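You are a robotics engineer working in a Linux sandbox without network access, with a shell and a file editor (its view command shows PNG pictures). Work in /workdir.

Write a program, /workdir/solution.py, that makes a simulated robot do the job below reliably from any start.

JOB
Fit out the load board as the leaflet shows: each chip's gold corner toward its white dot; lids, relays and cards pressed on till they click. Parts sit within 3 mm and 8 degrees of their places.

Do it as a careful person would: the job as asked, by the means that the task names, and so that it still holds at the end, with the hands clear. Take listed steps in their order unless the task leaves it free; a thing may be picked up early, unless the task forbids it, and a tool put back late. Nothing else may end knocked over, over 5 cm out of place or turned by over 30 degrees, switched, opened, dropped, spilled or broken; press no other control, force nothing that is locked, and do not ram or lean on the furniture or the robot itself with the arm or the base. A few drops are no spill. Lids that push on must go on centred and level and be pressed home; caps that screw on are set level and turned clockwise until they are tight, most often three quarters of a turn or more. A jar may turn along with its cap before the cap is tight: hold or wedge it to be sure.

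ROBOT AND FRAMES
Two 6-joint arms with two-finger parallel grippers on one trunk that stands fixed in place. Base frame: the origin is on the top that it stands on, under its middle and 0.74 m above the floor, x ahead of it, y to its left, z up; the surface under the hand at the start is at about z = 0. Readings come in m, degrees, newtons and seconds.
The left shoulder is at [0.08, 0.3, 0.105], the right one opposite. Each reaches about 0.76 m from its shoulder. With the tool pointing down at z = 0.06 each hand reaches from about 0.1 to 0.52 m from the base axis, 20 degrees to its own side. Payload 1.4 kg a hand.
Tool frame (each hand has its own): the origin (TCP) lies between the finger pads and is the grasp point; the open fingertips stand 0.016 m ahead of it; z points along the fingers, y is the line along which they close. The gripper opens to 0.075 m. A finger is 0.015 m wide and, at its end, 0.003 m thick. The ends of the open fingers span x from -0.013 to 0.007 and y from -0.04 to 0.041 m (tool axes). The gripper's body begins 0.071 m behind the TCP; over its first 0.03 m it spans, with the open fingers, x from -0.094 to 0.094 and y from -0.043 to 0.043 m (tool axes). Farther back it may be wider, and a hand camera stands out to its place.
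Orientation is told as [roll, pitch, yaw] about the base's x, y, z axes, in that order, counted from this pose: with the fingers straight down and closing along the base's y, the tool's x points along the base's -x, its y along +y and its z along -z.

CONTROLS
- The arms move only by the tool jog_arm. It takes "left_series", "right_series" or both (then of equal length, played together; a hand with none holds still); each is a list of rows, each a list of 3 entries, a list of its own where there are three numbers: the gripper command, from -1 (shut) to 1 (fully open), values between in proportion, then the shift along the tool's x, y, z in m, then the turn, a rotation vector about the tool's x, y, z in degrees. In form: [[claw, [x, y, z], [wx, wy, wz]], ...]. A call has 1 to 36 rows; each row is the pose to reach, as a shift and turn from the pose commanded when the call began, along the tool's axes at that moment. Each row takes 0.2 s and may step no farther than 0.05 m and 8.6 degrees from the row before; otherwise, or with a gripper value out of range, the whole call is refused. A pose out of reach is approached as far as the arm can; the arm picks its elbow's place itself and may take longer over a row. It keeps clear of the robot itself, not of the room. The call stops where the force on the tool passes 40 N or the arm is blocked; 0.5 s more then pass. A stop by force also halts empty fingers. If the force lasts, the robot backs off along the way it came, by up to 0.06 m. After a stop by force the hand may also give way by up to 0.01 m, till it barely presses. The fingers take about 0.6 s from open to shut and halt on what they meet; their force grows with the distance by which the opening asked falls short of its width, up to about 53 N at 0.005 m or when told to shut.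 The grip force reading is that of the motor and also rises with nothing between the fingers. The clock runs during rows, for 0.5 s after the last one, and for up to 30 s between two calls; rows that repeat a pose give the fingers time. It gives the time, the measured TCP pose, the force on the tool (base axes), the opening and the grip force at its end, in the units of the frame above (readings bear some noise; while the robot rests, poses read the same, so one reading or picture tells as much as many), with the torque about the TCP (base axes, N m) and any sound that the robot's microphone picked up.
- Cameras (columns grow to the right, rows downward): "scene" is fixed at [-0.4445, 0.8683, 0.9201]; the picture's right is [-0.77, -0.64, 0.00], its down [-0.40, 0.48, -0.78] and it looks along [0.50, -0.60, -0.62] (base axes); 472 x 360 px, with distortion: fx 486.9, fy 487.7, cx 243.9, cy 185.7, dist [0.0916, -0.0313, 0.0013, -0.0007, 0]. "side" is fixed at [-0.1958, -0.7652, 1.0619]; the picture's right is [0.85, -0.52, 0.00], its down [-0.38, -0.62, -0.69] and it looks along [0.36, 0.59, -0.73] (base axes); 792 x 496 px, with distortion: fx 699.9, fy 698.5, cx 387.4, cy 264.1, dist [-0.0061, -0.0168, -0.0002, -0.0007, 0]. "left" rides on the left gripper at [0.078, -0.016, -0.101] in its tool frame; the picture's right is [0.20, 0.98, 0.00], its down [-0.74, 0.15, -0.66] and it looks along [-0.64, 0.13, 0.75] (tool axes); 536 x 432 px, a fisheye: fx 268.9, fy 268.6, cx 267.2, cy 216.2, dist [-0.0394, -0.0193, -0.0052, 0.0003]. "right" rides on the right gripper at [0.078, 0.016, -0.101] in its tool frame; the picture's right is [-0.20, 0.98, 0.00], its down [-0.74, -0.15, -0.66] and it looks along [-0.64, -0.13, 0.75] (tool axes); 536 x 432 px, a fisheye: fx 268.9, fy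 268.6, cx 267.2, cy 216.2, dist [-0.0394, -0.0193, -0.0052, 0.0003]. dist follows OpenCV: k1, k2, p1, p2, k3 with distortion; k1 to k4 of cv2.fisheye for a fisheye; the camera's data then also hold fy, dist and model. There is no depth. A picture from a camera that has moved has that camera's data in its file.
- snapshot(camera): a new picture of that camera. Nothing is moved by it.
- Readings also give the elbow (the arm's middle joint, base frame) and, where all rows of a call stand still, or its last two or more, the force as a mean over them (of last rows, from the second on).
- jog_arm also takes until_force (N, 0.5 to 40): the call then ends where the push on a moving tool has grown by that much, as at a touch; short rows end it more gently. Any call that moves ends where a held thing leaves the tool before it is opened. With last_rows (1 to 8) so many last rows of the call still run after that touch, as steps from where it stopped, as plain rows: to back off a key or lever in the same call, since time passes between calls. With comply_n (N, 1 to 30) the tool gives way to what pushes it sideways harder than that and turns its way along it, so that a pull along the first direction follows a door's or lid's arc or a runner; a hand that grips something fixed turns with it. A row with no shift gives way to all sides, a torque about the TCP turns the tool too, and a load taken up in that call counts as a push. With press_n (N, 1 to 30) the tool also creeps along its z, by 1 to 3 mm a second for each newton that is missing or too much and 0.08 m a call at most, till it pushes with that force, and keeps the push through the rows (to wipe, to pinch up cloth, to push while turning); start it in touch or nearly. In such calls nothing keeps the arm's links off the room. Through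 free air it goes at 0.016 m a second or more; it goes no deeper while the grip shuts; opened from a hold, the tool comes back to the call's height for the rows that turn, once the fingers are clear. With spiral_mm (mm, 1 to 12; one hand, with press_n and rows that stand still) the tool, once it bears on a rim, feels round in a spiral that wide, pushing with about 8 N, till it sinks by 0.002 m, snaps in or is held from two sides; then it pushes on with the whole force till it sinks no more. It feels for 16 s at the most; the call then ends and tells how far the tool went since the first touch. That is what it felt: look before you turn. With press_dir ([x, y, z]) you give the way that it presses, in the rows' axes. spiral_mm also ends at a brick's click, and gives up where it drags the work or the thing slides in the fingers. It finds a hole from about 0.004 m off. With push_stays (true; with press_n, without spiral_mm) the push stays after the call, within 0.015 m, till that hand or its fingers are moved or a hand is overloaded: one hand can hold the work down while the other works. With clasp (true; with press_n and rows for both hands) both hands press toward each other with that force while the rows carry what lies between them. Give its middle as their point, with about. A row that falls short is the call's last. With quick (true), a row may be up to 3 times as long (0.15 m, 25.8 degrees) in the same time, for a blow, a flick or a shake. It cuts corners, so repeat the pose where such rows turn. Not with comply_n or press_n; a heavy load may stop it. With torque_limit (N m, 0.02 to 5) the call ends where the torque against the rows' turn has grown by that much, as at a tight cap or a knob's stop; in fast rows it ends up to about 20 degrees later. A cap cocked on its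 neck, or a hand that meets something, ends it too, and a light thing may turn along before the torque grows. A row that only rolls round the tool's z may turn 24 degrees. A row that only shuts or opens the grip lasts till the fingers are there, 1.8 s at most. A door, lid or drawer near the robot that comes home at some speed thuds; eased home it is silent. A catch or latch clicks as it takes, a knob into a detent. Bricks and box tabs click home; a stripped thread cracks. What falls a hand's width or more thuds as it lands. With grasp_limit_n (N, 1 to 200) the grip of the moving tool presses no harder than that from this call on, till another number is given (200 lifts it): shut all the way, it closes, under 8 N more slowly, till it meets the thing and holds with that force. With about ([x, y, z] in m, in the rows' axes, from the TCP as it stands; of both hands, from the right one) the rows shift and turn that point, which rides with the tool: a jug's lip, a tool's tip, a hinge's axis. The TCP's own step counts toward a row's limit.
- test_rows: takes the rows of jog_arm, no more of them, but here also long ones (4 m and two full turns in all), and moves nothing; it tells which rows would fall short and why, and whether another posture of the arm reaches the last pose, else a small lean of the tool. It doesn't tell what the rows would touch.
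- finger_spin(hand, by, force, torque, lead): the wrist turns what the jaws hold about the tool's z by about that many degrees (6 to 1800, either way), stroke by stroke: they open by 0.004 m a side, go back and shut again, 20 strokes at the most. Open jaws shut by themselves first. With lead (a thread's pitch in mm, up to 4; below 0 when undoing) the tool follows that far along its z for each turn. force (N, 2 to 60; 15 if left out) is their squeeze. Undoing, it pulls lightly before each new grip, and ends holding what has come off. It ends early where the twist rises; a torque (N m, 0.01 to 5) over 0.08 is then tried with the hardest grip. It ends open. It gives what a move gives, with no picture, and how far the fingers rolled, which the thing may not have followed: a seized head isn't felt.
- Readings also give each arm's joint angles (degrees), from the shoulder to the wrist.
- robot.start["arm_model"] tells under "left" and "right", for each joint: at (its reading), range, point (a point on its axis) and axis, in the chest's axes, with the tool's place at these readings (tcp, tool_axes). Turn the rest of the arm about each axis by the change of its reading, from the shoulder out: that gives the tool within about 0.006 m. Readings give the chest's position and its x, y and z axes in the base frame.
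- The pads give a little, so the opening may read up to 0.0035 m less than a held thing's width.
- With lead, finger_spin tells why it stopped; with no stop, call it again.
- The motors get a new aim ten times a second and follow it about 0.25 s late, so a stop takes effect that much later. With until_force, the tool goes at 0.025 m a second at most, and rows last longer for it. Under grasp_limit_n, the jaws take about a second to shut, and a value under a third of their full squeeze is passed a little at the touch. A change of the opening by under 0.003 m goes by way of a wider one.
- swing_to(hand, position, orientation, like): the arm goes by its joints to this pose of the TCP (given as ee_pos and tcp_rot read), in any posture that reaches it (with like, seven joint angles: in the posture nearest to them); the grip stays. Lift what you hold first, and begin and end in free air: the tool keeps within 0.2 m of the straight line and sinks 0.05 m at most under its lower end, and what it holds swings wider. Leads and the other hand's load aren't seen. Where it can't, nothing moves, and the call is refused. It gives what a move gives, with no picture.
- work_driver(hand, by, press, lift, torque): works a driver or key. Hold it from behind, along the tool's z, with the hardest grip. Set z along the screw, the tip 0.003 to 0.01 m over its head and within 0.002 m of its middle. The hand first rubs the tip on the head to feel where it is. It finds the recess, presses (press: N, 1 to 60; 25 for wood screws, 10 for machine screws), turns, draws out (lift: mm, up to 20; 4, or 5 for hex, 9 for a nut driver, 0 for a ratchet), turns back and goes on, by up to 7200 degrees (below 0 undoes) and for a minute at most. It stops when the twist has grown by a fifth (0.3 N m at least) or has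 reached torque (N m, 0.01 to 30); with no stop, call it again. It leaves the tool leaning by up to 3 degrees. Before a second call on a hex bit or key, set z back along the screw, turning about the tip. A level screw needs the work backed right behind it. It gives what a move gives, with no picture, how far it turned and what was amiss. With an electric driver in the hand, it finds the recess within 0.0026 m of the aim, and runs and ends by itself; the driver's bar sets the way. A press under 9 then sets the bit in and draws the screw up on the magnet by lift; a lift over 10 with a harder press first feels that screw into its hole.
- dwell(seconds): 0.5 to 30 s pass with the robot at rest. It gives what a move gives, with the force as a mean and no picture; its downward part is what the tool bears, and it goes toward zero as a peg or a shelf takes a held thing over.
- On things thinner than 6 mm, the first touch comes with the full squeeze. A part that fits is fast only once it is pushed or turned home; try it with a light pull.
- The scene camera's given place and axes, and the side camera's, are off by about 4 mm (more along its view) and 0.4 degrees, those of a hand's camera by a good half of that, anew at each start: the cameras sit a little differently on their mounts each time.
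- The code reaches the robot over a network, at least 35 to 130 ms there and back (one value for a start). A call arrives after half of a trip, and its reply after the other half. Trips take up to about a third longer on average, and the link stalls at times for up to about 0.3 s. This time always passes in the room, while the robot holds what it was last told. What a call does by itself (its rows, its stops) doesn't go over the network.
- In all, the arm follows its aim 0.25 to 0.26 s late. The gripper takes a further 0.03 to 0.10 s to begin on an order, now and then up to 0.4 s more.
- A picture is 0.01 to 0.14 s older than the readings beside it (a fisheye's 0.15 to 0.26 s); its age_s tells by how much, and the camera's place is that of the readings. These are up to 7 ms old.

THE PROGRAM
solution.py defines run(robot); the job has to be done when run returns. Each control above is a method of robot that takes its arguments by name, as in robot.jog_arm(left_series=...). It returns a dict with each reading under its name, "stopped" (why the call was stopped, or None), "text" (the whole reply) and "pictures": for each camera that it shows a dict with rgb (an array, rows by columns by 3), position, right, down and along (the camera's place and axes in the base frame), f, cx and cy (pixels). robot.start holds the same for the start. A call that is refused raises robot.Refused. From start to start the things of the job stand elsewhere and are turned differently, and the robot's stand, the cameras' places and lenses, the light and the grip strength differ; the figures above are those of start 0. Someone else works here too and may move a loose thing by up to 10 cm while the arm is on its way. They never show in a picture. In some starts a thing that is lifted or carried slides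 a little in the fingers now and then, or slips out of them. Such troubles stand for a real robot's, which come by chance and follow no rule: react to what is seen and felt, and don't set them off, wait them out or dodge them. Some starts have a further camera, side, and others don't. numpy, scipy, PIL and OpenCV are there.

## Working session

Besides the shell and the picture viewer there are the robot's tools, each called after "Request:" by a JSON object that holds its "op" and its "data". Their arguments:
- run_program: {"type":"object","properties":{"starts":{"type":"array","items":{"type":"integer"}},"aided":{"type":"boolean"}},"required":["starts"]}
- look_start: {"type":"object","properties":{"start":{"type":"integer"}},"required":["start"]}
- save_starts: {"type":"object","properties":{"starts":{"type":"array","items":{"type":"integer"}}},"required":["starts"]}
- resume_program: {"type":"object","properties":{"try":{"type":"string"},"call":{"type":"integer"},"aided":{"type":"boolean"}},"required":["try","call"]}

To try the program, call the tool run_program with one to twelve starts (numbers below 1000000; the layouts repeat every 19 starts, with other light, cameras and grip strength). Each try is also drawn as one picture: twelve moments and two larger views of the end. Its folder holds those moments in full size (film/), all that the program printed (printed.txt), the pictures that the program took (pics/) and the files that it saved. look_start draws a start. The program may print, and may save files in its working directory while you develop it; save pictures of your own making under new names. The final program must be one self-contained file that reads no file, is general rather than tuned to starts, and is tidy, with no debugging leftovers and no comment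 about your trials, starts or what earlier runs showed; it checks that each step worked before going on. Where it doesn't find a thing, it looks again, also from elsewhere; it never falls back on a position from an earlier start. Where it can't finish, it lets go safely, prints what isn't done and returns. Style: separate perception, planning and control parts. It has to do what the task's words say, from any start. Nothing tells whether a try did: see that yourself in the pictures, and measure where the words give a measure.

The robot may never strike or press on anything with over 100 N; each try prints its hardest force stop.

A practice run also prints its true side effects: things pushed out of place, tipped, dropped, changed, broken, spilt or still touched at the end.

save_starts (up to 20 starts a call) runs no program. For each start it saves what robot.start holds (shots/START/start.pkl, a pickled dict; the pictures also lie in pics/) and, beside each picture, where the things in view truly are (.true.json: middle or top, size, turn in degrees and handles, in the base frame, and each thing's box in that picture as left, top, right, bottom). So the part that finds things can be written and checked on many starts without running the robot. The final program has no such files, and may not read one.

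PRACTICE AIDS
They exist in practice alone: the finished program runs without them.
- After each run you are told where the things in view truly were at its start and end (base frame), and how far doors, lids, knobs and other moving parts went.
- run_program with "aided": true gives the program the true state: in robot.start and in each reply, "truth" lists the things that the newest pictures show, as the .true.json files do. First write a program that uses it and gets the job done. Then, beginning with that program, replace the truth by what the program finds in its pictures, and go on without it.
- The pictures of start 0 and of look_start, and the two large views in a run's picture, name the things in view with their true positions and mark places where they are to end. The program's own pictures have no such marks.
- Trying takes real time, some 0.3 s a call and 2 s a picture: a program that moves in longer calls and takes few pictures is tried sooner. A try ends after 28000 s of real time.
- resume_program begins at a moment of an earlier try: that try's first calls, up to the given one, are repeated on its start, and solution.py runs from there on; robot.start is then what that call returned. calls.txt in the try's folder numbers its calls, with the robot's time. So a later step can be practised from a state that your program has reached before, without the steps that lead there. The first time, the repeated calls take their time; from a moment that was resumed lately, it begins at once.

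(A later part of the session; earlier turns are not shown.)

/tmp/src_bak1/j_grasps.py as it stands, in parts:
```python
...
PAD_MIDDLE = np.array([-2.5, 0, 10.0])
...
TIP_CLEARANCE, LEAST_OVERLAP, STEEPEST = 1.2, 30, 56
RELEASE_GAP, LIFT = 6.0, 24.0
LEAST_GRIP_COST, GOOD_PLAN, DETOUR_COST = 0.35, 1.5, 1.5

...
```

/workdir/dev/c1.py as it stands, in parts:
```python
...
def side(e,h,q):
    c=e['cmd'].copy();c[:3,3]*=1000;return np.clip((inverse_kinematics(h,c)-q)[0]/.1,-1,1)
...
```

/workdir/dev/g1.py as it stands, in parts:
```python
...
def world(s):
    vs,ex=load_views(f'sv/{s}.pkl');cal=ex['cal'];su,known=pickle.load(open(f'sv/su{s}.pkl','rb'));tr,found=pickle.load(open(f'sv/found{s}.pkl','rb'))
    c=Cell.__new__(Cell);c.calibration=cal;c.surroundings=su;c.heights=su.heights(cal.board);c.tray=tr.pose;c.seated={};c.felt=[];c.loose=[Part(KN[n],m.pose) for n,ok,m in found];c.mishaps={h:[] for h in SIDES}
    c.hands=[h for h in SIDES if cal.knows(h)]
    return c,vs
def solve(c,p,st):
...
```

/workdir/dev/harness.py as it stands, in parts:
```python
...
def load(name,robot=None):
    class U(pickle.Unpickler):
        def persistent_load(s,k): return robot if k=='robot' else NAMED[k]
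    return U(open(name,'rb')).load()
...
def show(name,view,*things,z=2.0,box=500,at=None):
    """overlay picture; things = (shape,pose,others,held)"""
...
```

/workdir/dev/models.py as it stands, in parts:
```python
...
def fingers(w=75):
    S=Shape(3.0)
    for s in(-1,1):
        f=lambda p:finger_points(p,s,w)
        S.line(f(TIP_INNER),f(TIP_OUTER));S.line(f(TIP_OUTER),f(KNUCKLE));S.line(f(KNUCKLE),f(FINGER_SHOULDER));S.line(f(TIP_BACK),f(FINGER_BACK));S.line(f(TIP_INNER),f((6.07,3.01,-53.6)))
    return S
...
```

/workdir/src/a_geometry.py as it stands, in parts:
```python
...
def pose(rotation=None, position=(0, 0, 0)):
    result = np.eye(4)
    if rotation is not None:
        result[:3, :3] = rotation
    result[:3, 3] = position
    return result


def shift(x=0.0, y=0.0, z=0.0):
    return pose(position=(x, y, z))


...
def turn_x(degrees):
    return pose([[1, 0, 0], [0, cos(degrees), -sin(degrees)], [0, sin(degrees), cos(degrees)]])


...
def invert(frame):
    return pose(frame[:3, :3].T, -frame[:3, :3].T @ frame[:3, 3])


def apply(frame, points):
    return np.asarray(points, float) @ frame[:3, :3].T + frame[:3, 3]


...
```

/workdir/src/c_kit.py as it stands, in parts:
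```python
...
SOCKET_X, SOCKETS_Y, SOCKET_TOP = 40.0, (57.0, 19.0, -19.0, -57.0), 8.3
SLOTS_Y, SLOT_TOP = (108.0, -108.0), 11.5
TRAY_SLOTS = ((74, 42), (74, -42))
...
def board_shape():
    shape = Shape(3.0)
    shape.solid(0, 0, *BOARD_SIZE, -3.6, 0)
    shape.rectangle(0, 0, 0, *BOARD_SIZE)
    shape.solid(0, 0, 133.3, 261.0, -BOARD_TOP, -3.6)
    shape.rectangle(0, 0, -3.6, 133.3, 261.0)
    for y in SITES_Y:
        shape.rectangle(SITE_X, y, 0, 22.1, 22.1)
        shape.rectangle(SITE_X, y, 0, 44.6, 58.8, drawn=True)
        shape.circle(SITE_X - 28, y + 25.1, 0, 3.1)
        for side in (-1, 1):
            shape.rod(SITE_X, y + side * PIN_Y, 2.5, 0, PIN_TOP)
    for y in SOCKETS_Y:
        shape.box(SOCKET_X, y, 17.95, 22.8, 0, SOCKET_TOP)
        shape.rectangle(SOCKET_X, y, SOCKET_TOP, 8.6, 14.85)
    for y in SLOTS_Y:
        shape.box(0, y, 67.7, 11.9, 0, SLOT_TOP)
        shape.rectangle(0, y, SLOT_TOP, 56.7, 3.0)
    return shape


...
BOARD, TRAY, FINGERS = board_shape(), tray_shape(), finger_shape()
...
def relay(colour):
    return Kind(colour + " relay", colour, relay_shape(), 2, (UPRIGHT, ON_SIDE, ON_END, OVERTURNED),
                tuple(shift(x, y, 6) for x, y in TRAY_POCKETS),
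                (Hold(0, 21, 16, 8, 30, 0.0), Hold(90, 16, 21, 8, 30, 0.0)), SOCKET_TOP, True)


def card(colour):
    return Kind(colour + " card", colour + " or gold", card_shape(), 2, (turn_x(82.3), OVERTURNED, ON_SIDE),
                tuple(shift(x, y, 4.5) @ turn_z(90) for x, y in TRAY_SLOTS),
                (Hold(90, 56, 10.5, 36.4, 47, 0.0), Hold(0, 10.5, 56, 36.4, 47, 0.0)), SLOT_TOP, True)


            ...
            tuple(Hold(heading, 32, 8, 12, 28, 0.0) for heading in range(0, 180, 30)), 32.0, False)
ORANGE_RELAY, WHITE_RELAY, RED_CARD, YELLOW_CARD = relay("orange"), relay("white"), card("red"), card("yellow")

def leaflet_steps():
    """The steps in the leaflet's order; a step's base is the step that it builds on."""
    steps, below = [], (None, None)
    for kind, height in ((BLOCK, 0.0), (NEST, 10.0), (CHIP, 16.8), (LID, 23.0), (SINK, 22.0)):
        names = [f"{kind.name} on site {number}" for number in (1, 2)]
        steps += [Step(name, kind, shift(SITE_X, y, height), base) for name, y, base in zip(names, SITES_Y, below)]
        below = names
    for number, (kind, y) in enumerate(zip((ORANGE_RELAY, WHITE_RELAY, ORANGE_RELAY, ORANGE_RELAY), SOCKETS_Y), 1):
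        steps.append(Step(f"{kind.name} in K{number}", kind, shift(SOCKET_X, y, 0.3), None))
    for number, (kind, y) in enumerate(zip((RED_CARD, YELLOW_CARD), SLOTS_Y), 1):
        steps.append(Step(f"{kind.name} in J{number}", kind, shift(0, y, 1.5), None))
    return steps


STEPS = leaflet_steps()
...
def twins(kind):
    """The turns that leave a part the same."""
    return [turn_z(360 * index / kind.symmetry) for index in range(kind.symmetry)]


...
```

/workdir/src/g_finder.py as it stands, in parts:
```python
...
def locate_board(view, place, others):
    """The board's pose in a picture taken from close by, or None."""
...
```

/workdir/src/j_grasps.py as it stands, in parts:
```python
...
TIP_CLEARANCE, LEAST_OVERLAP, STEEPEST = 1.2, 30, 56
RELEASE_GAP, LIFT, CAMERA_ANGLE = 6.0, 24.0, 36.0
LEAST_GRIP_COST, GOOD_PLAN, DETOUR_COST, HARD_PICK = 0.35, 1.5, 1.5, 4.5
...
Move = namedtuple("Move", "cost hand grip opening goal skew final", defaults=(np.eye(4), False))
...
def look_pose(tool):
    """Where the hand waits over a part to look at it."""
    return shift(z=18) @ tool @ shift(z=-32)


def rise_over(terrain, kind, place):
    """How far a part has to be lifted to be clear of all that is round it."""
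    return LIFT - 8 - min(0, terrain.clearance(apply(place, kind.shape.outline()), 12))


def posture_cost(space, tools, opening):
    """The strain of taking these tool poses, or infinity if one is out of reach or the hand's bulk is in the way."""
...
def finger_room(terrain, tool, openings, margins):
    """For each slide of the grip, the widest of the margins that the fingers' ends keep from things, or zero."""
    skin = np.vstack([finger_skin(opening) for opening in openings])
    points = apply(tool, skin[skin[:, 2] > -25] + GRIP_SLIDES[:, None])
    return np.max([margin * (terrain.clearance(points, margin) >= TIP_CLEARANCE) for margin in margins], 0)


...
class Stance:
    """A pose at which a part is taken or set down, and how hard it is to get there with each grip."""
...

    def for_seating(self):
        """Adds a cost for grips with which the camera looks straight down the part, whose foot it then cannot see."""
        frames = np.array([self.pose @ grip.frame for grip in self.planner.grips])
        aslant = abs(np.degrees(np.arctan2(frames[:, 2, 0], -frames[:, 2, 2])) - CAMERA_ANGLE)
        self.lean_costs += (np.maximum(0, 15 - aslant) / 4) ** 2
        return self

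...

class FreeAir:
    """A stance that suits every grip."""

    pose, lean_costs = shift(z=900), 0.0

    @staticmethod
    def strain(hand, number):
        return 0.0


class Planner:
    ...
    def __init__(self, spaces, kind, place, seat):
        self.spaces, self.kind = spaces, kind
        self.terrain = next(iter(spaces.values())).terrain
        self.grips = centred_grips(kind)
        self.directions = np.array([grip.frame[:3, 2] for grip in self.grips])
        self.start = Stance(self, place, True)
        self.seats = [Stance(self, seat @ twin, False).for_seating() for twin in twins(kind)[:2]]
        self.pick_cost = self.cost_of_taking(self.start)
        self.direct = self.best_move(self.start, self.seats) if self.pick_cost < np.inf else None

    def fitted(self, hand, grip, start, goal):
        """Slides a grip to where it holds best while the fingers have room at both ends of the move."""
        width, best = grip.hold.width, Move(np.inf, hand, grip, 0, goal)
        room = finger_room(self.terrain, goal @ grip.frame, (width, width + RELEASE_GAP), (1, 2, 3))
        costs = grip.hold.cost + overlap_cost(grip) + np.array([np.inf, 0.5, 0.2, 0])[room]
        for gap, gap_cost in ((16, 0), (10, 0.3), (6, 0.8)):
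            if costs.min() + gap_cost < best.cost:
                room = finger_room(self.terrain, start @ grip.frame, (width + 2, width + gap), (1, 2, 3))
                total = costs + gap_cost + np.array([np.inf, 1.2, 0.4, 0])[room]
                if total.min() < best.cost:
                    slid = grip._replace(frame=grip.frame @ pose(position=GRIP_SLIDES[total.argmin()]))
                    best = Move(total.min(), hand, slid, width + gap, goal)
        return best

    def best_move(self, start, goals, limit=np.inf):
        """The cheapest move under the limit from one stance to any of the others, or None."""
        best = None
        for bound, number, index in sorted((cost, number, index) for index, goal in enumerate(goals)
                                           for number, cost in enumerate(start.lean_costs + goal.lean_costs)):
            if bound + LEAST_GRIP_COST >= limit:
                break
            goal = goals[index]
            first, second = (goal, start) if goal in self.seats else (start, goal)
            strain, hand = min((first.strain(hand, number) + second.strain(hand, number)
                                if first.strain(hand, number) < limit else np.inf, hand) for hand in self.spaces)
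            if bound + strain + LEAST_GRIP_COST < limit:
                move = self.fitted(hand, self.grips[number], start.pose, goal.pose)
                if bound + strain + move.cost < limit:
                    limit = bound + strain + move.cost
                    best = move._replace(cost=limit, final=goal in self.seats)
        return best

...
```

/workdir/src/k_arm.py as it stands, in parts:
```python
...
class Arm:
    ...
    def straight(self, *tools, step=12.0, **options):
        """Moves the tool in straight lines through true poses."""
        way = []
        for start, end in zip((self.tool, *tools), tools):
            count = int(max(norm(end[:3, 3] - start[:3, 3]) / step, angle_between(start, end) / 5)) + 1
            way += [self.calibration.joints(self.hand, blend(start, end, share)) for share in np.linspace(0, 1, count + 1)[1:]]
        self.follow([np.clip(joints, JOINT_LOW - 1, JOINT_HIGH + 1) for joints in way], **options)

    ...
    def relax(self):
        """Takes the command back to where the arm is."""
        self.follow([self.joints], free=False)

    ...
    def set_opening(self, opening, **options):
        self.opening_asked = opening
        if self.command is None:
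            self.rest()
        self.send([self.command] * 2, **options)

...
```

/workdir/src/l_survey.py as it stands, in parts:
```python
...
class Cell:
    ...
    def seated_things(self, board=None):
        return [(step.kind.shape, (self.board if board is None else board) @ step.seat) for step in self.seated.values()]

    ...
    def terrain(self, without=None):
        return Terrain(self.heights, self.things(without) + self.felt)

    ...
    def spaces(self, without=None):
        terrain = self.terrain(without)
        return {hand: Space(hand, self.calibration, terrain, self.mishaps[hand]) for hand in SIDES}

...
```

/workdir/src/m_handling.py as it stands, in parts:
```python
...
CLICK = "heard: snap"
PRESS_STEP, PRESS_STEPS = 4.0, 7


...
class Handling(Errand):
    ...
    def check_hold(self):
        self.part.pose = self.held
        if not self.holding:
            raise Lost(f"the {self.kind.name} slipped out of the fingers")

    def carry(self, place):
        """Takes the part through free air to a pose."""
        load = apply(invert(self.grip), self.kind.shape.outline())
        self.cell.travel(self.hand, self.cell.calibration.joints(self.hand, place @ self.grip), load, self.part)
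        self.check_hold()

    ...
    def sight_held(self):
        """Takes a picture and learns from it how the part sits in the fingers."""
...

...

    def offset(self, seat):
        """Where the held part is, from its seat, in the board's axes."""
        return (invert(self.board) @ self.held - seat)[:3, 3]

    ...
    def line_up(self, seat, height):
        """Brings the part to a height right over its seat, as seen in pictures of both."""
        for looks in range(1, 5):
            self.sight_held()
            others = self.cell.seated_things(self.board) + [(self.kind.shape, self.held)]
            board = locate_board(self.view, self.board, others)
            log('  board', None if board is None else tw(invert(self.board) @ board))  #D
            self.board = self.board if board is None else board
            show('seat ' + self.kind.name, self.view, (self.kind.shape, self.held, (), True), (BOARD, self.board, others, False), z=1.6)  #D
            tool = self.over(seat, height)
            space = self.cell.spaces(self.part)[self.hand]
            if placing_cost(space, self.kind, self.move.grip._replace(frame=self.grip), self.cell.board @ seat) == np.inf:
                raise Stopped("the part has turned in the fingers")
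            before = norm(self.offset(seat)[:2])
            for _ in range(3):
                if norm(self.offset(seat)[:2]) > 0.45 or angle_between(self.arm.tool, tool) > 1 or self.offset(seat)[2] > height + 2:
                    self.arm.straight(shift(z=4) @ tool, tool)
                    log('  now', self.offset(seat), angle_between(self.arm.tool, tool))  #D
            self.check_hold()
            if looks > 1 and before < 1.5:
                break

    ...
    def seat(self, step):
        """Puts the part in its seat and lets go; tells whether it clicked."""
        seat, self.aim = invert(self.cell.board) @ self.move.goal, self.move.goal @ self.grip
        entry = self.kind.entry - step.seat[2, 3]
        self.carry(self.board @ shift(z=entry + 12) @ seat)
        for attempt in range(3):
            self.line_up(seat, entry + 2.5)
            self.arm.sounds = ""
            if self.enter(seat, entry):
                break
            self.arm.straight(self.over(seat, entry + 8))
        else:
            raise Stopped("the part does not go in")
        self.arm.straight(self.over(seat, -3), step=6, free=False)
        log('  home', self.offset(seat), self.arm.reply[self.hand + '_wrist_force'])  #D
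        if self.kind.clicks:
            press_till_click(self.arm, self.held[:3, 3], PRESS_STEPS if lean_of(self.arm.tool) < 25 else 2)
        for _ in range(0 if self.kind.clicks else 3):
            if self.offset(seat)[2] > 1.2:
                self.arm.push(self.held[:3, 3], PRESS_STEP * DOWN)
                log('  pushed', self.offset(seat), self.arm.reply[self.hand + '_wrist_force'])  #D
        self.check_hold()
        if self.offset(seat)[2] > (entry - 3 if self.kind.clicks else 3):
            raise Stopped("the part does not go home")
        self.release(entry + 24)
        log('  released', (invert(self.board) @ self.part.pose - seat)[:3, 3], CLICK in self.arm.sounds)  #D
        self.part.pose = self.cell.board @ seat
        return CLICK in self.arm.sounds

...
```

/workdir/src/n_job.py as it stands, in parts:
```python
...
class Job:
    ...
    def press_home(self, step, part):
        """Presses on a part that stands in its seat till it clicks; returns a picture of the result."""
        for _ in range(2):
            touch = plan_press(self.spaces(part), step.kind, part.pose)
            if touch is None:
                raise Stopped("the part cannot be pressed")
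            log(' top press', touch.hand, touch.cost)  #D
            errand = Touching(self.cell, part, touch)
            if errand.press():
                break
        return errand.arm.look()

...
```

```bash
cd /workdir; cat runs/024_start1/log.txt | cut -c1-200 | head -220
```

```text
restored 014_start1_survey@117.5.pkl 0.5 #0
red card in J1 at [ 353. -411.    5.] right 0.7 ('stage [172. -43.   1.]', 0, 0, 56, 72) #0
 inspect 2.66 [ 0.61  1.22  0.08  0.91 -0.08 -0.57] #57
 down [ 0.37  0.38 -0.23  0.05  0.18  0.07] #60
 closed 54.7 [ 0.14  0.66 -0.24  0.05  0.18 -0.13] #61
  held 0.92 298 [ 0.14 -0.05 -0.22  0.21  0.93  0.19] #64
 set down [ 0.25  1.64  0.48 -0.08 -0.2  -0.11] [-0.25  0.26  1.69] #67
red card in J1 at [172. -20.   4.] left 6.2 ('final', 30, 52, 56, 72) #70
 inspect 2.35 [ 0.84  0.16  1.02 -1.15  0.51 -0.05] #74
 down [ 0.62  0.23 -0.29  0.    0.16  0.12] #76
 closed 54.6 [ 0.68  0.7  -0.23 -0.15  0.17  0.19] #77
  held 0.73 151 [ 0.97 -0.04 -2.1   0.42 -0.33 -0.52] #80
  board fit 0.88 1071 #80
  board [-1.05  0.62 -0.41 -0.    0.09 -0.04] #80
  now [-0.52  0.33 12.43] 0.22 #81
  now [-0.56  0.36 11.49] 0.63 #82
  now [ 1.08 -0.01 12.59] 0.35 #83
  held 0.82 149 [ 1.98 -0.05 -2.53  0.05  0.39 -0.  ] #84
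  board fit 0.87 1074 #84
  board [-0.18 -0.24  0.01  0.04 -0.04  0.02] #84
  now [ 1.    0.08 14.7 ] 0.48 #85
  now [ 0.64 -0.52 14.83] 0.41 #86
  now [ 0.36 -0.47 14.65] 0.57 #87
  held 0.87 149 [ 1.16 -0.   -1.58 -0.   -0.01  0.05] #88
  board fit 0.88 1071 #88
  board [-0.79 -0.38 -0.26  0.04  0.03 -0.16] #88
  now [ 1.08  0.73 16.59] 0.44 #89
  now [ 0.93  0.27 16.55] 0.69 #90
  now [ 0.68 -0.13 16.44] 0.66 #91
  in [-3.67 -7.44  5.22] 10.0 [2.8, 0.3, 1.8] #92
ENTER True 2.0 #92
  held 0.71 150 [ 0.45 -0.1  -0.66  0.18 -1.03  0.2 ] #93
  held 0.81 158 [ 0.19 -0.1  -0.53  0.06 -0.91  0.23] #96
  board fit 0.88 1055 #96
  board [ 1.5   0.6   1.02 -0.05 -0.08  0.2 ] #96
  now [-1.94 -4.74 17.02] 1.81 #97
  now [-0.68 -2.86 17.07] 1.74 #98
  now [-0.02 -2.6  17.04] 1.45 #99
  held 0.84 161 [ 0.27  0.07 -0.49 -0.15 -0.63 -0.04] #100
  board fit 0.89 1062 #100
  board [-0.78 -0.08 -1.44  0.1   0.02 -0.22] #100
  now [ 0.41 -2.79 18.84] 1.41 #101
  now [ 0.48 -3.95 18.92] 1.8 #102
  now [-0.25 -2.88 18.87] 1.71 #103
  held 0.86 159 [ 0.1   0.07 -0.1  -0.14  0.23 -0.01] #104
  board fit 0.89 1047 #104
  board [ 0.81  0.19  0.17 -0.02  0.    0.32] #104
  now [-0.71 -3.84 18.8 ] 1.68 #105
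  now [-0.73 -2.43 18.77] 1.78 #106
  now [-0.94 -4.12 18.57] 1.83 #107
  held 0.84 160 [ 0.03  0.01 -0.02 -0.06  0.02 -0.05] #108
  board fit 0.89 1047 #108
  board [-1.14 -0.57 -0.37  0.05  0.06 -0.18] #108
  now [-2.1  -4.35 14.  ] 1.64 #109
  now [-1.25 -3.74 15.07] 1.08 #110
  now [-1.21 -3.3  15.42] 0.95 #111
  in [-0.13 -3.68  7.54] 10.0 [-0.3, -2.5, 3.2] #112
  pushed [ 0.35 -2.67  5.73] [0.2, -1.7, 6.9] #113
ENTER True 2.9 #113
  held 0.77 172 [-0.16 -0.24 -0.12  0.32 -1.49  0.07] #114
  held 0.8 157 [ 0.1  -0.05  0.41  0.03  2.08  0.08] #117
  board fit 0.9 1054 #117
  board [ 0.8   0.32  1.43 -0.14 -0.16  0.13] #117
  now [-0.44 -3.29 15.37] 1.8 #118
  now [-0.03 -2.84 16.36] 1.69 #119
  now [-0.3  -1.98 18.12] 1.34 #120
  held 0.85 151 [ 0.29  0.07 -0.07 -0.14  1.19 -0.08] #121
  board fit 0.89 1058 #121
  board [ 0.25  0.47 -0.82  0.08  0.07 -0.01] #121
  now [-0.19 -3.46 18.85] 1.69 #122
  now [ 0.17 -1.51 18.76] 1.49 #123
  now [-0.1  -3.44 18.62] 1.83 #124
  held 0.85 153 [ 0.19  0.12 -0.25 -0.2   0.08 -0.11] #125
  board fit 0.89 1067 #125
  board [-1.06 -0.73 -0.37  0.04  0.   -0.13] #125
  now [ 0.25 -3.13 19.43] 1.92 #126
  now [-0.29 -3.86 19.11] 1.75 #127
  now [ 0.35 -2.44 19.34] 2.01 #128
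  held 0.85 153 [ 0.02  0.03 -0.02 -0.07  0.01 -0.1 ] #129
  board fit 0.89 1062 #129
  board [ 1.08  0.91 -0.01  0.05  0.03  0.13] #129
  now [-1.47 -3.92 19.15] 2.04 #130
  now [-1.48 -4.94 17.54] 2.3 #131
  now [-1.42 -4.24 18.  ] 2.03 #132
  in [-2.36 -5.    7.81] 10.0 [-0.6, -2.8, 2.2] #133
  pushed [-1.73 -4.16  6.  ] [0.3, -1.5, 6.0] #134
ENTER True 3.1 #134
  held 0.76 163 [-0.27 -0.03 -0.35  0.13 -2.49  0.04] #135
  held 0.97 88 [-0.88 -0.    8.41  0.01 23.22 -0.  ] #138
  board fit 0.88 1078 #138
  board [-0.08 -0.37  1.26 -0.15 -0.05  0.02] #138
  now [-0.96  0.24 11.68] 0.34 #139
  now [-0.42  1.23 11.38] 0.21 #140
  now [-0.65 -0.76 11.61] 0.18 #141
  held 0.91 88 [-0.17  0.   -0.13 -0.03 -0.17  0.06] #142
  board fit 0.89 754 #142
  board [-0.96 -0.24 -0.9   0.04  0.37 -0.24] #142
  in [-0.39  0.53  1.13] 10.0 [-0.9, 0.3, 1.5] #143
ENTER True 1.8 #143
  home [-1.15  0.28 -1.84] [1.3, -0.2, 3.3] #144
   press [289.87  94.14  63.36] [1.8, -1.3, 6.0] False #145
   press [290.29  94.85  62.2 ] [0.0, -0.6, 8.6] False #146
  released [-0.02  2.77 -5.23] False #149
 top press left 0.0 #150
  board fit 0.83 1046 #153
   press [290.06  84.53  68.18] [0.1, -0.9, 0.8] False #156
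   press [293.02  86.38  61.22] [0.8, -0.2, 1.1] False #157
   press [293.38  86.87  57.06] [1.0, 0.1, 3.8] False #158
   press [293.52  87.4   56.68] [-0.9, -0.1, 8.9] False #159
   press [293.63  87.6   56.19] [-1.9, 0.8, 11.2] False #160
   press [293.62  87.61  55.89] [0.8, 0.2, 15.5] False #161
   press [293.84  87.93  55.51] [0.3, -1.0, 19.4] False #162
 top press left 0.0 #164
  board fit 0.83 1047 #167
   press [289.58  84.56  69.54] [-0.3, -0.1, 1.1] False #172
   press [290.52  85.71  60.8 ] [0.2, 0.5, 1.3] False #173
   press [292.2   86.87  57.39] [-0.4, 0.2, 3.6] False #174
   press [292.64  87.22  56.91] [0.5, 0.0, 8.1] False #175
   press [292.62  87.12  56.52] [-1.9, 1.5, 11.1] False #176
   press [293.15  87.53  56.05] [-1.3, -0.8, 14.7] False #177
   press [293.31  87.68  55.65] [-0.1, -0.8, 18.3] False #178
  board fit 0.83 980 #181
 SEAT red card in J1 0.97 [-0.26 -2.89  1.57 -4.49  0.06 -1.23] #181
  board fit 0.93 1096 #187
 SEAT red card in J1 0.84 [-0.79  0.46 -1.15  1.95 -0.65 -0.72] #187
  board fit 0.84 905 #187
 SEAT red card in J1 1.02 [-1.37  1.27 -1.13  5.15 -0.1  -0.2 ] #187
TROUBLE Lost('the red card does not sit in its seat') #187
 find red card [] #190
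 find red card [(np.float64(1.95), [289.0, 90.0, 3.0], np.float64(-0.15))] #198
NO PLAN [array([289.25,  89.57,   3.4 ])] #198
 find red card [(np.float64(1.61), [291.0, 99.0, 21.0], np.float64(-0.54))] #227
 find red card [(np.float64(1.61), [291.0, 99.0, 21.0], np.float64(-0.54))] #227
 TRUTH [ -2.  16. -19.] -90.0 42 [-0.002, 0.041] #227
CK x call 227 t 392.6 cpu 91 #227
yellow card in J2 at [ 151. -114.    4.] left 1.0 ('stage [412.  77.   1.]', 7, 7, 56, 72) #227
 inspect 2.56 [ 0.8   0.19  0.46 -1.36  0.08 -0.26] #232
 down [-0.09  0.34  1.06 -0.03 -0.02  0.23] #235
 closed 55.1 [-0.12  0.24  1.06 -0.01 -0.01  0.33] #236
  held 0.77 222 [-0.16 -0.14 -0.09  0.33 -1.63 -0.18] #239
 set down [-0.29  0.09  0.63 -0.11  0.07 -0.01] [0.29 0.61 0.17] #241
yellow card in J2 at [412. 101.   4.] left 5.1 ('final', 37, 45, 56, 72) #244
 inspect 2.46 [ 1.25 -2.   -0.85 -0.36 -0.1   0.8 ] #247
 down [ 0.58  0.24 -0.37  0.11 -0.04  0.22] #249
 closed 54.8 [ 0.71 -0.71  0.2   0.46  0.23  0.55] #250
  held 0.85 266 [ 1.89  0.13 -0.91 -0.6  -0.55 -0.05] #254
  board fit 0.94 435 #254
  board [-0.85  0.26  0.42  0.08  0.14 -0.17] #254
  now [-1.11  1.4  11.13] 0.45 #255
  now [ 2.   -0.7  13.42] 0.5 #256
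  now [ 1.18 -0.07 12.31] 0.4 #257
  held 0.82 265 [ 0.14 -0.2  -0.16  0.27  2.22  0.12] #258
  board fit 0.9 409 #258
  board [ 0.01  0.13 -0.11  0.05  0.05  0.04] #258
  now [0.3  0.45 8.13] 0.58 #259
  now [0.54 0.53 8.52] 0.61 #260
  now [-0.04  0.34  8.92] 0.61 #261
  held 0.79 266 [ 0.27  0.   -0.43 -0.17 -1.77  0.03] #262
  board fit 0.85 412 #262
  board [ 0.03  0.07  0.53 -0.13 -0.14 -0.05] #262
  now [-0.68  0.97 12.17] 0.21 #263
  now [-0.07  0.42 13.65] 0.15 #264
  in [-0.29 -0.71  7.49] 10.0 [0.9, 0.6, 4.1] #265
  pushed [-0.27 -0.    5.67] [-0.7, 0.6, 5.8] #266
ENTER True 3.0 #266
  held 0.78 266 [-0.29  0.06  0.41 -0.32 -0.34 -0.1 ] #267
  held 0.77 266 [-0.15  0.05  0.22 -0.16 -0.27 -0.16] #270
  board fit 0.86 412 #270
  board [-0.08 -0.31  0.06  0.   -0.01 -0.05] #270
  now [ 1.5  -0.17 15.9 ] 0.42 #271
  now [-1.84  0.6  10.57] 0.33 #272
  now [ 0.26  0.31 12.  ] 0.18 #273
  held 0.74 249 [ 0.35 -0.09 -0.56 -0.15 -1.07 -0.28] #274
  board fit 0.91 425 #274
  board [ 0.77  0.79 -0.54  0.12  0.08  0.21] #274
  now [-0.11  0.44 12.29] 0.19 #275
  in [ 2.15 -4.78 10.16] 10.0 [1.1, -0.3, 3.3] #276
  pushed [ 2.16 -4.07  9.03] [-0.3, -0.5, 6.9] #277
  spiral [ 2.44 -6.89 10.83] [2.5, -1.7, 1.9] #279
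ENTER False 20.3 #279
  held 0.77 249 [ 0.33 -0.11 -0.44  0.05 -0.09 -0.01] #280
  held 0.78 249 [-0.02 -0.01  0.03  0.04  0.13  0.1 ] #283
  board fit 0.89 413 #283
  board [ 0.17 -0.18  0.58 -0.07 -0.02 -0.03] #283
  now [-1.94  2.    9.97] 0.49 #284
  now [-0.41 -0.39 12.36] 0.32 #285
  now [ 0.58  1.29 11.11] 0.36 #286
  held 0.81 266 [-0.45  0.1   0.61 -0.12  0.81 -0.06] #287
  board fit 0.88 414 #287
  board [ 0.15 -0.22 -0.64  0.05  0.1  -0.15] #287
  now [ 0.16  0.33 10.52] 0.31 #288
  held 0.8 248 [ 0.24 -0.08 -0.37  0.02 -0.34 -0.09] #289
  board fit 0.88 408 #289
  board [-0.25  0.61 -0.46 -0.    0.01  0.1 ] #289
  in [-0.31 -1.56  8.78] 10.0 [1.4, -1.4, 5.8] #290
  pushed [ 0.21 -0.75  6.8 ] [2.5, -2.1, 8.4] #291
  spiral [-0.7  -2.06  5.54] [0.3, -1.6, -0.1] #293
ENTER True 20.5 #293
  held 0.74 247 [-0.11 -0.02  0.21 -0.05  0.42  0.04] #294
  held 0.73 247 [-0.03 -0.01  0.03 -0.02  0.08  0.03] #297
  board fit 0.86 441 #297
  board [ 0.17 -0.01  1.55 -0.07 -0.19 -0.08] #297
  now [ 0.56 -1.01  4.45] 0.67 #298
  now [ 0.82 -1.    5.  ] 0.64 #299
  now [ 0.92 -0.81  5.09] 0.68 #300
  held 0.84 247 [-0.04 -0.02  0.04 -0.14 -0.29 -0.17] #301
  board fit 0.86 431 #301
  board [ 0.58  0.31 -0.6   0.03 -0.03  0.08] #301
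  now [ 0.   -1.55  5.9 ] 0.77 #302
  now [-0.05 -1.56  5.89] 0.75 #303
  now [-0.18 -1.46  6.09] 0.82 #304
  in [-0.16 -1.52  5.9 ] 10.0 [-0.7, -1.7, 0.3] #305
ENTER True 1.1 #305
  home [-0.29 -1.78  5.47] [-0.1, -1.3, 3.7] #306
   press [ 292.54 -122.16   72.55] [-0.7, -0.6, 8.0] False #307
   press [ 292.75 -121.46   71.28] [-2.1, 0.4, 9.8] False #308
  released [-0.4  -1.84  5.26] False #311
 top press right 0.0 #312
  board fit 0.84 1034 #317
   press [ 288.02 -133.03   83.41] [0.6, 1.3, 10.3] False #320
```

```bash
cd /workdir; cp -r src /tmp/src_bak2; cat src/i_motion.py; cat dev/g1.py; cat dev/sh.py; python - <<'E'
import json,glob,collections
c=collections.Counter()
for s in range(19):
    seen={}
    for f in glob.glob(f'shots/{s}/pics/*.true.json')+glob.glob(f'shots/{s}/*.true.json'):
        d=json.load(open(f))
        for t in (d if isinstance(d,list) else d.get('things',[])):
            if 'card' in t['name'] and 'slot' not in t['name']: seen[t['name'],tuple(t['centre'])]=t.get('tilt')
    print(s,[(k[0][:6],[round(1000*x) for x in k[1]],v) for k,v in seen.items()])
E
```

```text
from h_terrain import *


# ======================================================================================================================
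# Planning: collision checks and ways through free air
# ======================================================================================================================

FINGER_LEVELS = np.array([16, 13, 10, 6, 2, -4, -12, -20, -30, -40, -50, -60, -70.0])
FINGER_BACKS = np.interp(-FINGER_LEVELS, (-16, -11.7, 25, 55, 70), (-8.5, -10.5, -42, -92, -94))
FINGER_THICKNESSES = np.interp(-FINGER_LEVELS, (-16, 12, 49, 70), (3, 7.6, 23, 26))
FINGER_SKIN = np.array([(x, y, z) for z, back, thickness in zip(FINGER_LEVELS, FINGER_BACKS, FINGER_THICKNESSES)
                        for x in np.linspace(back, 6.5, 6 if z > 0 else 9) for y in (0.8, thickness)])
BODY_SKIN = np.vstack([lattice(np.linspace(-94, 8, 7), np.linspace(-43, 43, 6), (-71, -100)),
                       lattice((-76, -44, -12), (-32, 0, 32), (-125, -150))])
CAMERA_AXES = np.array([(-0.2, 0.98, 0), (-0.74, -0.15, -0.66), (-0.64, -0.13, 0.75)])
CAMERA_SKIN = np.vstack([(78, 16, -101) + lattice((-18, 0, 18), (-18, 0, 18), (0, -30)) @ CAMERA_AXES,
                         lattice((25, 50), (-5, 25), (-120,))])
CAMERA_MIDDLE, CAMERA_RADIUS = np.array([84, 20.6, -131.6]), 17.0
BALL = unit(np.vstack([np.eye(3), -np.eye(3), lattice((-1, 1), (-1, 1), (-1, 1))]))

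TRAVEL_HEIGHT = 38.0

# The room that the robot keeps free round its own parts.
ARM_FOOT, LINK_RADIUS = np.array([42.0, 112, 60]), 48.5
POST_AXIS, POST_RADIUS, POST_FOOT_RADIUS = np.array([(36.0, 0, 10), (-113, 0, 400)]), 26.0, 40.0


def finger_skin(opening):
    return np.vstack([finger_points(FINGER_SKIN, side, opening) for side in (-1, 1)])


def arm_skin(hand, joints):
    """Points on the wrist's motors and the forearm."""
    _, elbow, forearm_end, wrist = arm_points(hand, joints)
    outward = (turn_z(joints[0]) @ turn_y(sum(joints[1:4]) - 180))[:3, 0]
    middles = np.array([wrist, wrist + 55 * outward, forearm_end, (forearm_end + elbow) / 2])
    return (middles[:, None] + 42 * BALL).reshape(-1, 3)


def distance_to_segment(points, start, end):
    share = np.clip((points - start) @ (end - start) / np.sum((end - start) ** 2), 0, 1)
    return norm(points - start - share[:, None] * (end - start))


def robot_clearance(hand, joints, points):
    """How far points that ride with the tool, the camera and the forearm keep from the rest of the robot."""
    tool, chain = forward_kinematics(hand, joints), arm_points(hand, joints)
    balls = apply(tool, np.vstack([points, CAMERA_MIDDLE * (1, -SIDES[hand], 1)]))
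    radii = np.r_[np.zeros(len(points)), CAMERA_RADIUS]
    base, other = arm_base(hand), arm_base(hand) * (1, -1, 1)
    gaps = [distance_to_segment(balls, *chain[:2]) - radii - LINK_RADIUS]
    gaps += [(abs(balls - middle * (1, 1, 0)) - ARM_FOOT).max(1) - radii for middle in (base, other)]
    balls, radii = np.vstack([balls, chain[1:], chain[1:3].mean(0)]), np.r_[radii, [36] * 4]
    gaps += [distance_to_segment(balls, *POST_AXIS) - radii - POST_RADIUS,
             distance_to_segment(balls, other * (1, 1, 0), other * (1, 1, 4)) - radii - LINK_RADIUS - 12,
             np.hypot(np.maximum(0, norm(balls[:, :2]) - POST_FOOT_RADIUS),
                      np.maximum(0, balls[:, 2] - POST_FOOT_HEIGHT)) - radii - 15]
    return min(gap.min() for gap in gaps)


class Space:
    """Tells where one hand may go."""

    def __init__(self, hand, calibration, terrain, mishaps):
        self.hand, self.calibration, self.terrain, self.mishaps = hand, calibration, terrain, mishaps

    def bad_luck(self, tool):
        """An extra cost for poses near those at which something went wrong."""
        return sum(2.0 for other in self.mishaps if norm(tool[:3, 3] - other[:3, 3]) < 20 and angle_between(tool, other) < 10)

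    def joints(self, tool):
        return self.calibration.joints(self.hand, tool)

    def tool(self, joints):
        return self.calibration.tool(self.hand, joints)

    def bulk_clearance(self, joints, tool, opening):
        """The room left round everything but the fingers' ends."""
        fingers = finger_skin(opening)
        bulk = np.vstack([BODY_SKIN, CAMERA_SKIN * (1, -SIDES[self.hand], 1), fingers[fingers[:, 2] < -25]])
        return min(self.terrain.clearance(apply(tool, bulk), 5) - 3,
                   self.terrain.clearance(arm_skin(self.hand, joints), 12) - 3,
                   robot_clearance(self.hand, joints, np.vstack([BODY_SKIN, fingers])))

    def travel_clearance(self, joints, opening, load):
        tool = self.tool(joints)
        ends = apply(tool, np.vstack([finger_skin(opening), load]))
        return min(self.bulk_clearance(joints, tool, opening) - 5, self.terrain.clearance(ends, 12) - 12,
                   ends[:, 2].min() - TRAVEL_HEIGHT)

    def raised(self, joints, height, radius=np.inf):
        """A posture like this one with the TCP that high, and the wrist no farther out than the radius."""
        tool = forward_kinematics(self.hand, joints)
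        outward = turn_z(joints[0])[:3, 0]
        excess = max(0, (arm_points(self.hand, joints)[3] - arm_base(self.hand)) @ outward - radius)
        for pull in np.arange(excess, excess + 200, 10):
            higher = inverse_kinematics(self.hand, shift(z=max(0, height - tool[2, 3])) @ pose(position=-pull * outward) @ tool)
            if higher[2] > JOINT_LOW[2] + 6:
                break
        return np.clip(higher, JOINT_LOW, JOINT_HIGH)

    def route(self, start, goal, opening, load=np.zeros((0, 3))):
        """The postures along the lowest clear way between two postures, or along the clearest if none is clear."""
        slack = [min(0, self.travel_clearance(joints, opening, load)) for joints in (start, goal)]
        ends = [forward_kinematics(self.hand, joints)[:3, 3] for joints in (start, goal)]
        best, best_clearance = None, -np.inf
        for height, radius in [(0, np.inf), *lattice((85, 105, 130, 160, 200), (np.inf, 330, 250))]:
            corners = [start, self.raised(start, height, radius), self.raised(goal, height, radius), goal]
            way = postures_between(self.hand, corners)
            clearance = np.inf
            for joints in way:
                spot = forward_kinematics(self.hand, joints)[:3, 3]
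                allowance = min([0] + [room - 1 for room, end in zip(slack, ends) if norm((spot - end)[:2]) < 14])
                clearance = min(clearance, self.travel_clearance(joints, opening, load) - allowance)
                if clearance <= best_clearance:
                    break
            if clearance > best_clearance:
                best, best_clearance = way, clearance
            if clearance >= 0:
                break
        return best, best_clearance


def postures_between(hand, corners, step=22.0, turn=6.5):
    """Straight runs of the joints from corner to corner, cut into small steps."""
    way = []
    for start, end in zip(corners, corners[1:]):
        tools = [forward_kinematics(hand, start + share * (end - start)) for share in np.linspace(0, 1, 7)]
        length = max(max(norm(a[:3, 3] - b[:3, 3]) / step, angle_between(a, b) / turn) for a, b in zip(tools, tools[1:]))
        way += [start + share * (end - start) for share in np.linspace(0, 1, int(np.ceil(6 * length - 1e-3)) + 1)[1:]]
    return way or [corners[-1]]


def parked_joints(hand):
    return np.array([55.0 * SIDES[hand], -5, 103, 60, 0, 0])


def viewpoints(hand):
    """Postures from which a hand's camera overlooks the table."""
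    for swing, (shoulder, elbow, pitch), roll, spin in itertools.product(
            range(-100, 101, 20), ((-18, 107, 80), (-15, 92, 78), (2, 92, 80), (5, 76, 76), (22, 72, 78)),
            (-20, 0, 20), (-75, -35, 0, 35, 75)):
        yield np.array([swing, shoulder, elbow, pitch, roll, spin], float)
from f5 import *
KN={k.name:k for k in KINDS}
def world(s):
    vs,ex=load_views(f'sv/{s}.pkl');cal=ex['cal'];su,known=pickle.load(open(f'sv/su{s}.pkl','rb'));tr,found=pickle.load(open(f'sv/found{s}.pkl','rb'))
    c=Cell.__new__(Cell);c.calibration=cal;c.surroundings=su;c.heights=su.heights(cal.board);c.tray=tr.pose;c.seated={};c.felt=[];c.loose=[Part(KN[n],m.pose) for n,ok,m in found];c.mishaps={h:[] for h in SIDES}
    c.hands=[h for h in SIDES if cal.knows(h)]
    return c,vs
def solve(c,p,st):
    txt='';t=time.time()
    for hop in range(5):
        sp={h:x for h,x in c.spaces(p).items() if h in c.hands};P=Planner(sp,p.kind,p.pose,c.board@st.seat);spots=free_spots(c.surroundings,P.terrain,c.board,16)
        per=[c.tray@h for h in CHIP.homes if P.terrain.height((c.tray@h)[:3,3])<24] if p.kind is CHIP else []
        m=P.next_move(spots,per,hop)
        if m is None or (P.pick_cost>HARD_PICK and P.pick_cost<np.inf):
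            d=plan_drag(P,spots)
            if d: txt+=' DRAG%s%.1f(%d,%s)'%(d.hand[0],d.cost,lean_of(d.tool),d.way[:2].round());p.pose=pose(position=d.way)@p.pose;continue
        if m is None: txt+=' NONE@%d,%d'%tuple(p.middle[:2]);break
        txt+=' %s%.1f(%d/%d,g%d%s)'%(m.hand[0],m.cost,lean_of(p.pose@m.skew@m.grip.frame),lean_of(m.goal@m.grip.frame),m.opening-m.grip.hold.width,'' if angle_between(m.skew,np.eye(4))<1 else ' skew%d'%angle_between(m.skew,np.eye(4)))
        p.pose=m.goal
        if m.final: break
    return st.kind.name.split()[-1][:3]+txt+('[%ds]'%(time.time()-t) if time.time()-t>3 else '')
def one(a):
    s,*xy=map(int,a.split(','));c,vs=world(s);out=[];t0=time.time()
    if xy:
        p=min(c.loose,key=lambda p:norm(p.middle[:2]-xy));print(a,solve(c,p,[st for st in STEPS if st.kind is p.kind][-1]),flush=True);return
    for st in STEPS:
        for p in [p for p in c.loose if p.kind is st.kind][:1]:
            r=solve(c,p,st);c.loose.remove(p);c.seated[st.name]=st
            if r.count('(')>1 or '[' in r or 'NONE' in r: out.append(r)
    print(s,round(time.time()-t0),'s:',' | '.join(out),flush=True)
if __name__=='__main__':
    from multiprocessing import Pool
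    Pool(2).map(one,sys.argv[1:] or [str(i) for i in range(19)],1)
import sys,glob,cv2;sys.path[:0]=['/workdir/dev']
from viz import sheet
# usage: sh.py run pattern [cols] [scale] [from] [to]
a=sys.argv;fs=sorted(sum([glob.glob(f'/workdir/runs/{a[1]}*/s*{p}*.jpg') for p in a[2].split(',')],[]));sc=float(a[4]) if len(a)>4 else .8
fs=fs[int(a[5]) if len(a)>5 else 0:int(a[6]) if len(a)>6 else None][:24]
sheet([cv2.resize(cv2.imread(f),None,fx=sc,fy=sc,interpolation=cv2.INTER_AREA) for f in fs],int(a[3]) if len(a)>3 else 3,'sv');print(len(fs))
0 [('red pl', [153, -292, 4], 82), ('yellow', [176, 98, 4], 82)]
1 [('red pl', [352, -412, 4], 82), ('yellow', [149, -114, 4], 82)]
2 [('red pl', [547, -480, 4], 82), ('yellow', [422, -16, 4], 82)]
3 [('red pl', [489, -104, 4], 82), ('yellow', [499, -235, 4], 82)]
4 [('red pl', [431, -17, 4], 82), ('yellow', [292, -12, 4], 82)]
5 [('red pl', [173, 12, 11], 95), ('yellow', [413, 273, 4], 82)]
6 [('red pl', [445, 143, 4], 82), ('yellow', [427, -95, 11], 102)]
7 [('red pl', [113, 6, 4], 82), ('yellow', [414, -57, 11], 94)]
8 [('red pl', [466, -501, 4], 82), ('yellow', [371, -512, 4], 82)]
9 [('red pl', [142, -53, 4], 82), ('yellow', [515, -77, 4], 82)]
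10 [('red pl', [126, -133, 4], 82), ('yellow', [443, -33, 4], 82)]
11 [('red pl', [131, -180, 4], 82), ('yellow', [416, -74, 4], 82)]
12 [('red pl', [139, 3, 4], 82), ('yellow', [61, -135, 4], 82)]
13 [('red pl', [467, -374, 4], 82), ('yellow', [293, -474, 4], 82)]
14 [('red pl', [206, 207, 11], 103), ('yellow', [439, -23, 4], 82)]
15 [('red pl', [19, -163, 4], 82), ('yellow', [99, -23, 4], 82)]
16 [('red pl', [390, 78, 28], 2), ('yellow', [386, 469, 4], 82)]
17 [('red pl', [195, 15, 4], 82), ('yellow', [511, 58, 4], 82)]
18 [('red pl', [490, -381, 4], 82), ('yellow', [282, -382, 12], 106)]
```

```bash
cd /workdir; python - <<'E'
import re
def sub(f,a,b,n=1):
    s=open(f).read(); assert s.count(a)>=1,(f,a); open(f,'w').write(s.replace(a,b) if n==0 else s.replace(a,b,n))
f='src/j_grasps.py'
sub(f,'''RELEASE_GAP, LIFT, CAMERA_ANGLE = 6.0, 24.0, 36.0''','''RELEASE_GAP, LIFT = 6.0, 24.0
SLIGHT_TILT, OVERSWING = 16.0, 5.0''')
sub(f,'''def rise_over(''','''def tilt_of(frame):
    """By how much the fingers point aside from straight down a card that they hold by the ends of its handle."""
    return np.degrees(np.arctan2(frame[1, 2], -frame[2, 2])) if abs(frame[0, 1]) > 0.9 else 0.0


def swivelled(frame, share=1.0):
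    """Such a grip, turned a share of the way to where the fingers point straight down the card."""
    return shift(z=HANDLE_MIDDLE) @ turn_x(-share * tilt_of(frame)) @ shift(z=-HANDLE_MIDDLE) @ frame


def swivel_way(seat, frame, shares):
    """Tool poses that set a card's foot against the side of its slot, and swivel the card in the fingers about it."""
    tilt = tilt_of(frame)
    foot = seat @ shift(y=np.sign(tilt) * (SLOT_SIDE + 1), z=3)
    return [foot @ turn_x((share - 1) * tilt / 2) @ swivelled(frame, share) for share in shares]


def rise_over(''')
a=open(f).read()
i=a.index('    def for_seating(self):');j=a.index('class FreeAir:')
a=a[:i]+'''    def tool(self, frame):
        return self.pose @ frame

    def passage(self, frame):
        """The poses that the tool has to take here."""
        tool = shift(z=2) @ self.tool(frame)
        return [tool, shift(z=self.rise + 2) @ tool] + [look_pose(tool)] * self.taking

    def strain(self, hand, number):
        if (hand, number) not in self.strains:
            grip = self.planner.grips[number]
            self.strains[hand, number] = posture_cost(self.planner.spaces[hand], self.passage(grip.frame), grip.hold.width + 12)
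        return self.strains[hand, number]


class SlotStance(Stance):
    """A card's seat. A card that is held aslant is first swivelled in the fingers."""

    def __init__(self, planner, place):
        super().__init__(planner, place, False)
        tilts = np.array([abs(tilt_of(grip.frame)) for grip in planner.grips])
        swivel_costs = np.where(tilts < 2 * STEEPEST - 10, 0.3 + (tilts / 100) ** 2, np.inf)
        self.lean_costs = np.where(tilts > SLIGHT_TILT, swivel_costs, self.lean_costs)

    def tool(self, frame):
        return self.pose @ (swivelled(frame) if abs(tilt_of(frame)) > SLIGHT_TILT else frame)

    def passage(self, frame):
        way = swivel_way(self.pose, frame, (0, 0.5)) if abs(tilt_of(frame)) > SLIGHT_TILT else []
        return super().passage(frame) + way + [shift(z=self.rise) @ tool for tool in way[:1]]


'''+a[j:]
open(f,'w').write(a)
sub(f,'''    pose, lean_costs = shift(z=900), 0.0

''','''    pose, lean_costs = None, 0.0

    @staticmethod
    def tool(frame):
        return shift(z=900) @ frame

''')
sub(f,'''        self.seats = [Stance(self, seat @ twin, False).for_seating() for twin in twins(kind)[:2]]''','''        self.seats = [SlotStance(self, seat @ twin) if kind in CARDS else Stance(self, seat @ twin, False)
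                      for twin in twins(kind)[:2]]''')
sub(f,'Move(np.inf, hand, grip, 0, goal)','Move(np.inf, hand, grip, 0, goal.pose)')
sub(f,'finger_room(self.terrain, goal @ grip.frame,','finger_room(self.terrain, goal.tool(grip.frame),')
sub(f,'finger_room(self.terrain, start @ grip.frame,','finger_room(self.terrain, start.tool(grip.frame),')
sub(f,'slid, width + gap, goal)','slid, width + gap, goal.pose)')
sub(f,'self.grips[number], start.pose, goal.pose)','self.grips[number], start, goal)')
f='src/c_kit.py'
sub(f,'SLOTS_Y, SLOT_TOP = (108.0, -108.0), 11.5','SLOTS_Y, SLOT_TOP, SLOT_SIDE = (108.0, -108.0), 11.5, 5.95\nHANDLE_MIDDLE = 41.7')
sub(f,'shape.box(0, y, 67.7, 11.9, 0, SLOT_TOP)','shape.box(0, y, 67.7, 2 * SLOT_SIDE, 0, SLOT_TOP)')
sub(f,'''ORANGE_RELAY, WHITE_RELAY, RED_CARD, YELLOW_CARD = relay("orange"), relay("white"), card("red"), card("yellow")''','''ORANGE_RELAY, WHITE_RELAY = relay("orange"), relay("white")
CARDS = (card("red"), card("yellow"))''')
sub(f,'zip((RED_CARD, YELLOW_CARD), SLOTS_Y)','zip(CARDS, SLOTS_Y)')
f='src/m_handling.py'
sub(f,'''    def offset(self, seat):''','''    def swivel(self, seat):
        """Turns a card in a light grip till it hangs straight from the fingers, with its foot against its slot's side."""
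        start = swivel_way(self.board @ seat, self.grip, [0])[0]
        self.carry(shift(z=rise_over(self.cell.terrain(self.part), self.kind, self.board @ seat)) @ start @ invert(self.grip))
        self.sight_held()
        self.sight_board()
        show('before swivel', self.view, (self.kind.shape, self.held, (), True), (BOARD, self.board, self.cell.seated_things(self.board) + [(self.kind.shape, self.held)], False), z=1.6)  #D
        way = swivel_way(self.board @ seat, self.grip, np.linspace(0, 1 + OVERSWING / abs(tilt_of(self.grip)), 12))
        aside = pose(position=np.sign(tilt_of(self.grip)) * 5 * (self.board @ seat)[:3, 1])
        self.arm.straight(aside @ way[0])
        self.arm.set_opening(0, grasp_limit_n=LIGHT_GRIP)
        log('  loosened', self.offset(seat), self.arm.opening, self.arm.reply[self.hand + '_grip_force'])  #D
        try:
            self.arm.straight(*way, free=False)
            log('  swung', tw(invert(way[-1]) @ self.arm.tool), self.arm.opening, self.arm.reply[self.hand + '_grip_force'])  #D
            self.arm.relax()
        finally:
            self.arm.set_opening(0, grasp_limit_n=FULL_GRIP)
        self.grip = swivelled(self.grip)
        self.arm.straight(aside @ self.arm.tool, shift(z=SLOT_TOP + 8) @ aside @ self.arm.tool)
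        self.sight_held()
        log('  tilt', tilt_of(self.grip), apply(self.grip, PAD_MIDDLE))  #D
        show('after swivel', self.view, (self.kind.shape, self.held, (), True), z=2.5)  #D
        self.check_hold()

    def sight_board(self):
        """Learns from the last picture where the board is, as this hand sees it."""
        board = locate_board(self.view, self.board, self.cell.seated_things(self.board) + [(self.kind.shape, self.held)])
        log('  board', None if board is None else tw(invert(self.board) @ board))  #D
        self.board = self.board if board is None else board

    def offset(self, seat):''')
sub(f,'''            others = self.cell.seated_things(self.board) + [(self.kind.shape, self.held)]
            board = locate_board(self.view, self.board, others)
            log('  board', None if board is None else tw(invert(self.board) @ board))  #D
            self.board = self.board if board is None else board
''','''            self.sight_board()
            others = self.cell.seated_things(self.board) + [(self.kind.shape, self.held)]  #D
''')
sub(f,'''        self.carry(self.board @ shift(z=entry + 12) @ seat)
''','''        for _ in range(2):
            if self.kind in CARDS and abs(tilt_of(self.grip)) > SLIGHT_TILT:
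                self.swivel(seat)
        self.carry(self.board @ shift(z=entry + 12) @ seat)
''')
sub(f,'PRESS_STEP, PRESS_STEPS = 4.0, 7','PRESS_STEP, PRESS_STEPS = 4.0, 7\nLIGHT_GRIP, FULL_GRIP = 4.0, 200.0')
E
grep -n "RED_CARD\|YELLOW_CARD\|CAMERA_ANGLE" src/*.py dev/*.py | head; cat > dev/g3.py <<'E'
from g1 import *
def cards(a):
    c,vs=world(int(a));out=[]
    c.loose=[p for p in c.loose if 'card' in p.kind.name];c.seated={s.name:s for s in STEPS[:14]}
    for st in STEPS[14:]:
        for p in [p for p in c.loose if p.kind is st.kind][:1]:
            out.append(solve(c,p,st));c.loose.remove(p);c.seated[st.name]=st
    print(a,' | '.join(out),flush=True)
if __name__=='__main__':
    from multiprocessing import Pool
    Pool(2).map(cards,sys.argv[1:] or [str(i) for i in range(19)],1)
E
cd dev; time python g3.py 2>&1 | sort -n | tail -30
```

```text
dev/f5.py:4:KINDS=[BLOCK,NEST,CHIP,LID,SINK,ORANGE_RELAY,WHITE_RELAY,RED_CARD,YELLOW_CARD]
                                                             ^^^^^^^^
    KINDS=[BLOCK,NEST,CHIP,LID,SINK,ORANGE_RELAY,WHITE_RELAY,RED_CARD,YELLOW_CARD]
    from f5 import *
    from g1 import *
  File "/workdir/dev/f5.py", line 4, in <module>
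  File "/workdir/dev/g1.py", line 1, in <module>
  File "/workdir/dev/g3.py", line 1, in <module>
NameError: name 'RED_CARD' is not defined
Traceback (most recent call last):
real	0m1.233s
user	0m0.662s
sys	0m0.279s
```

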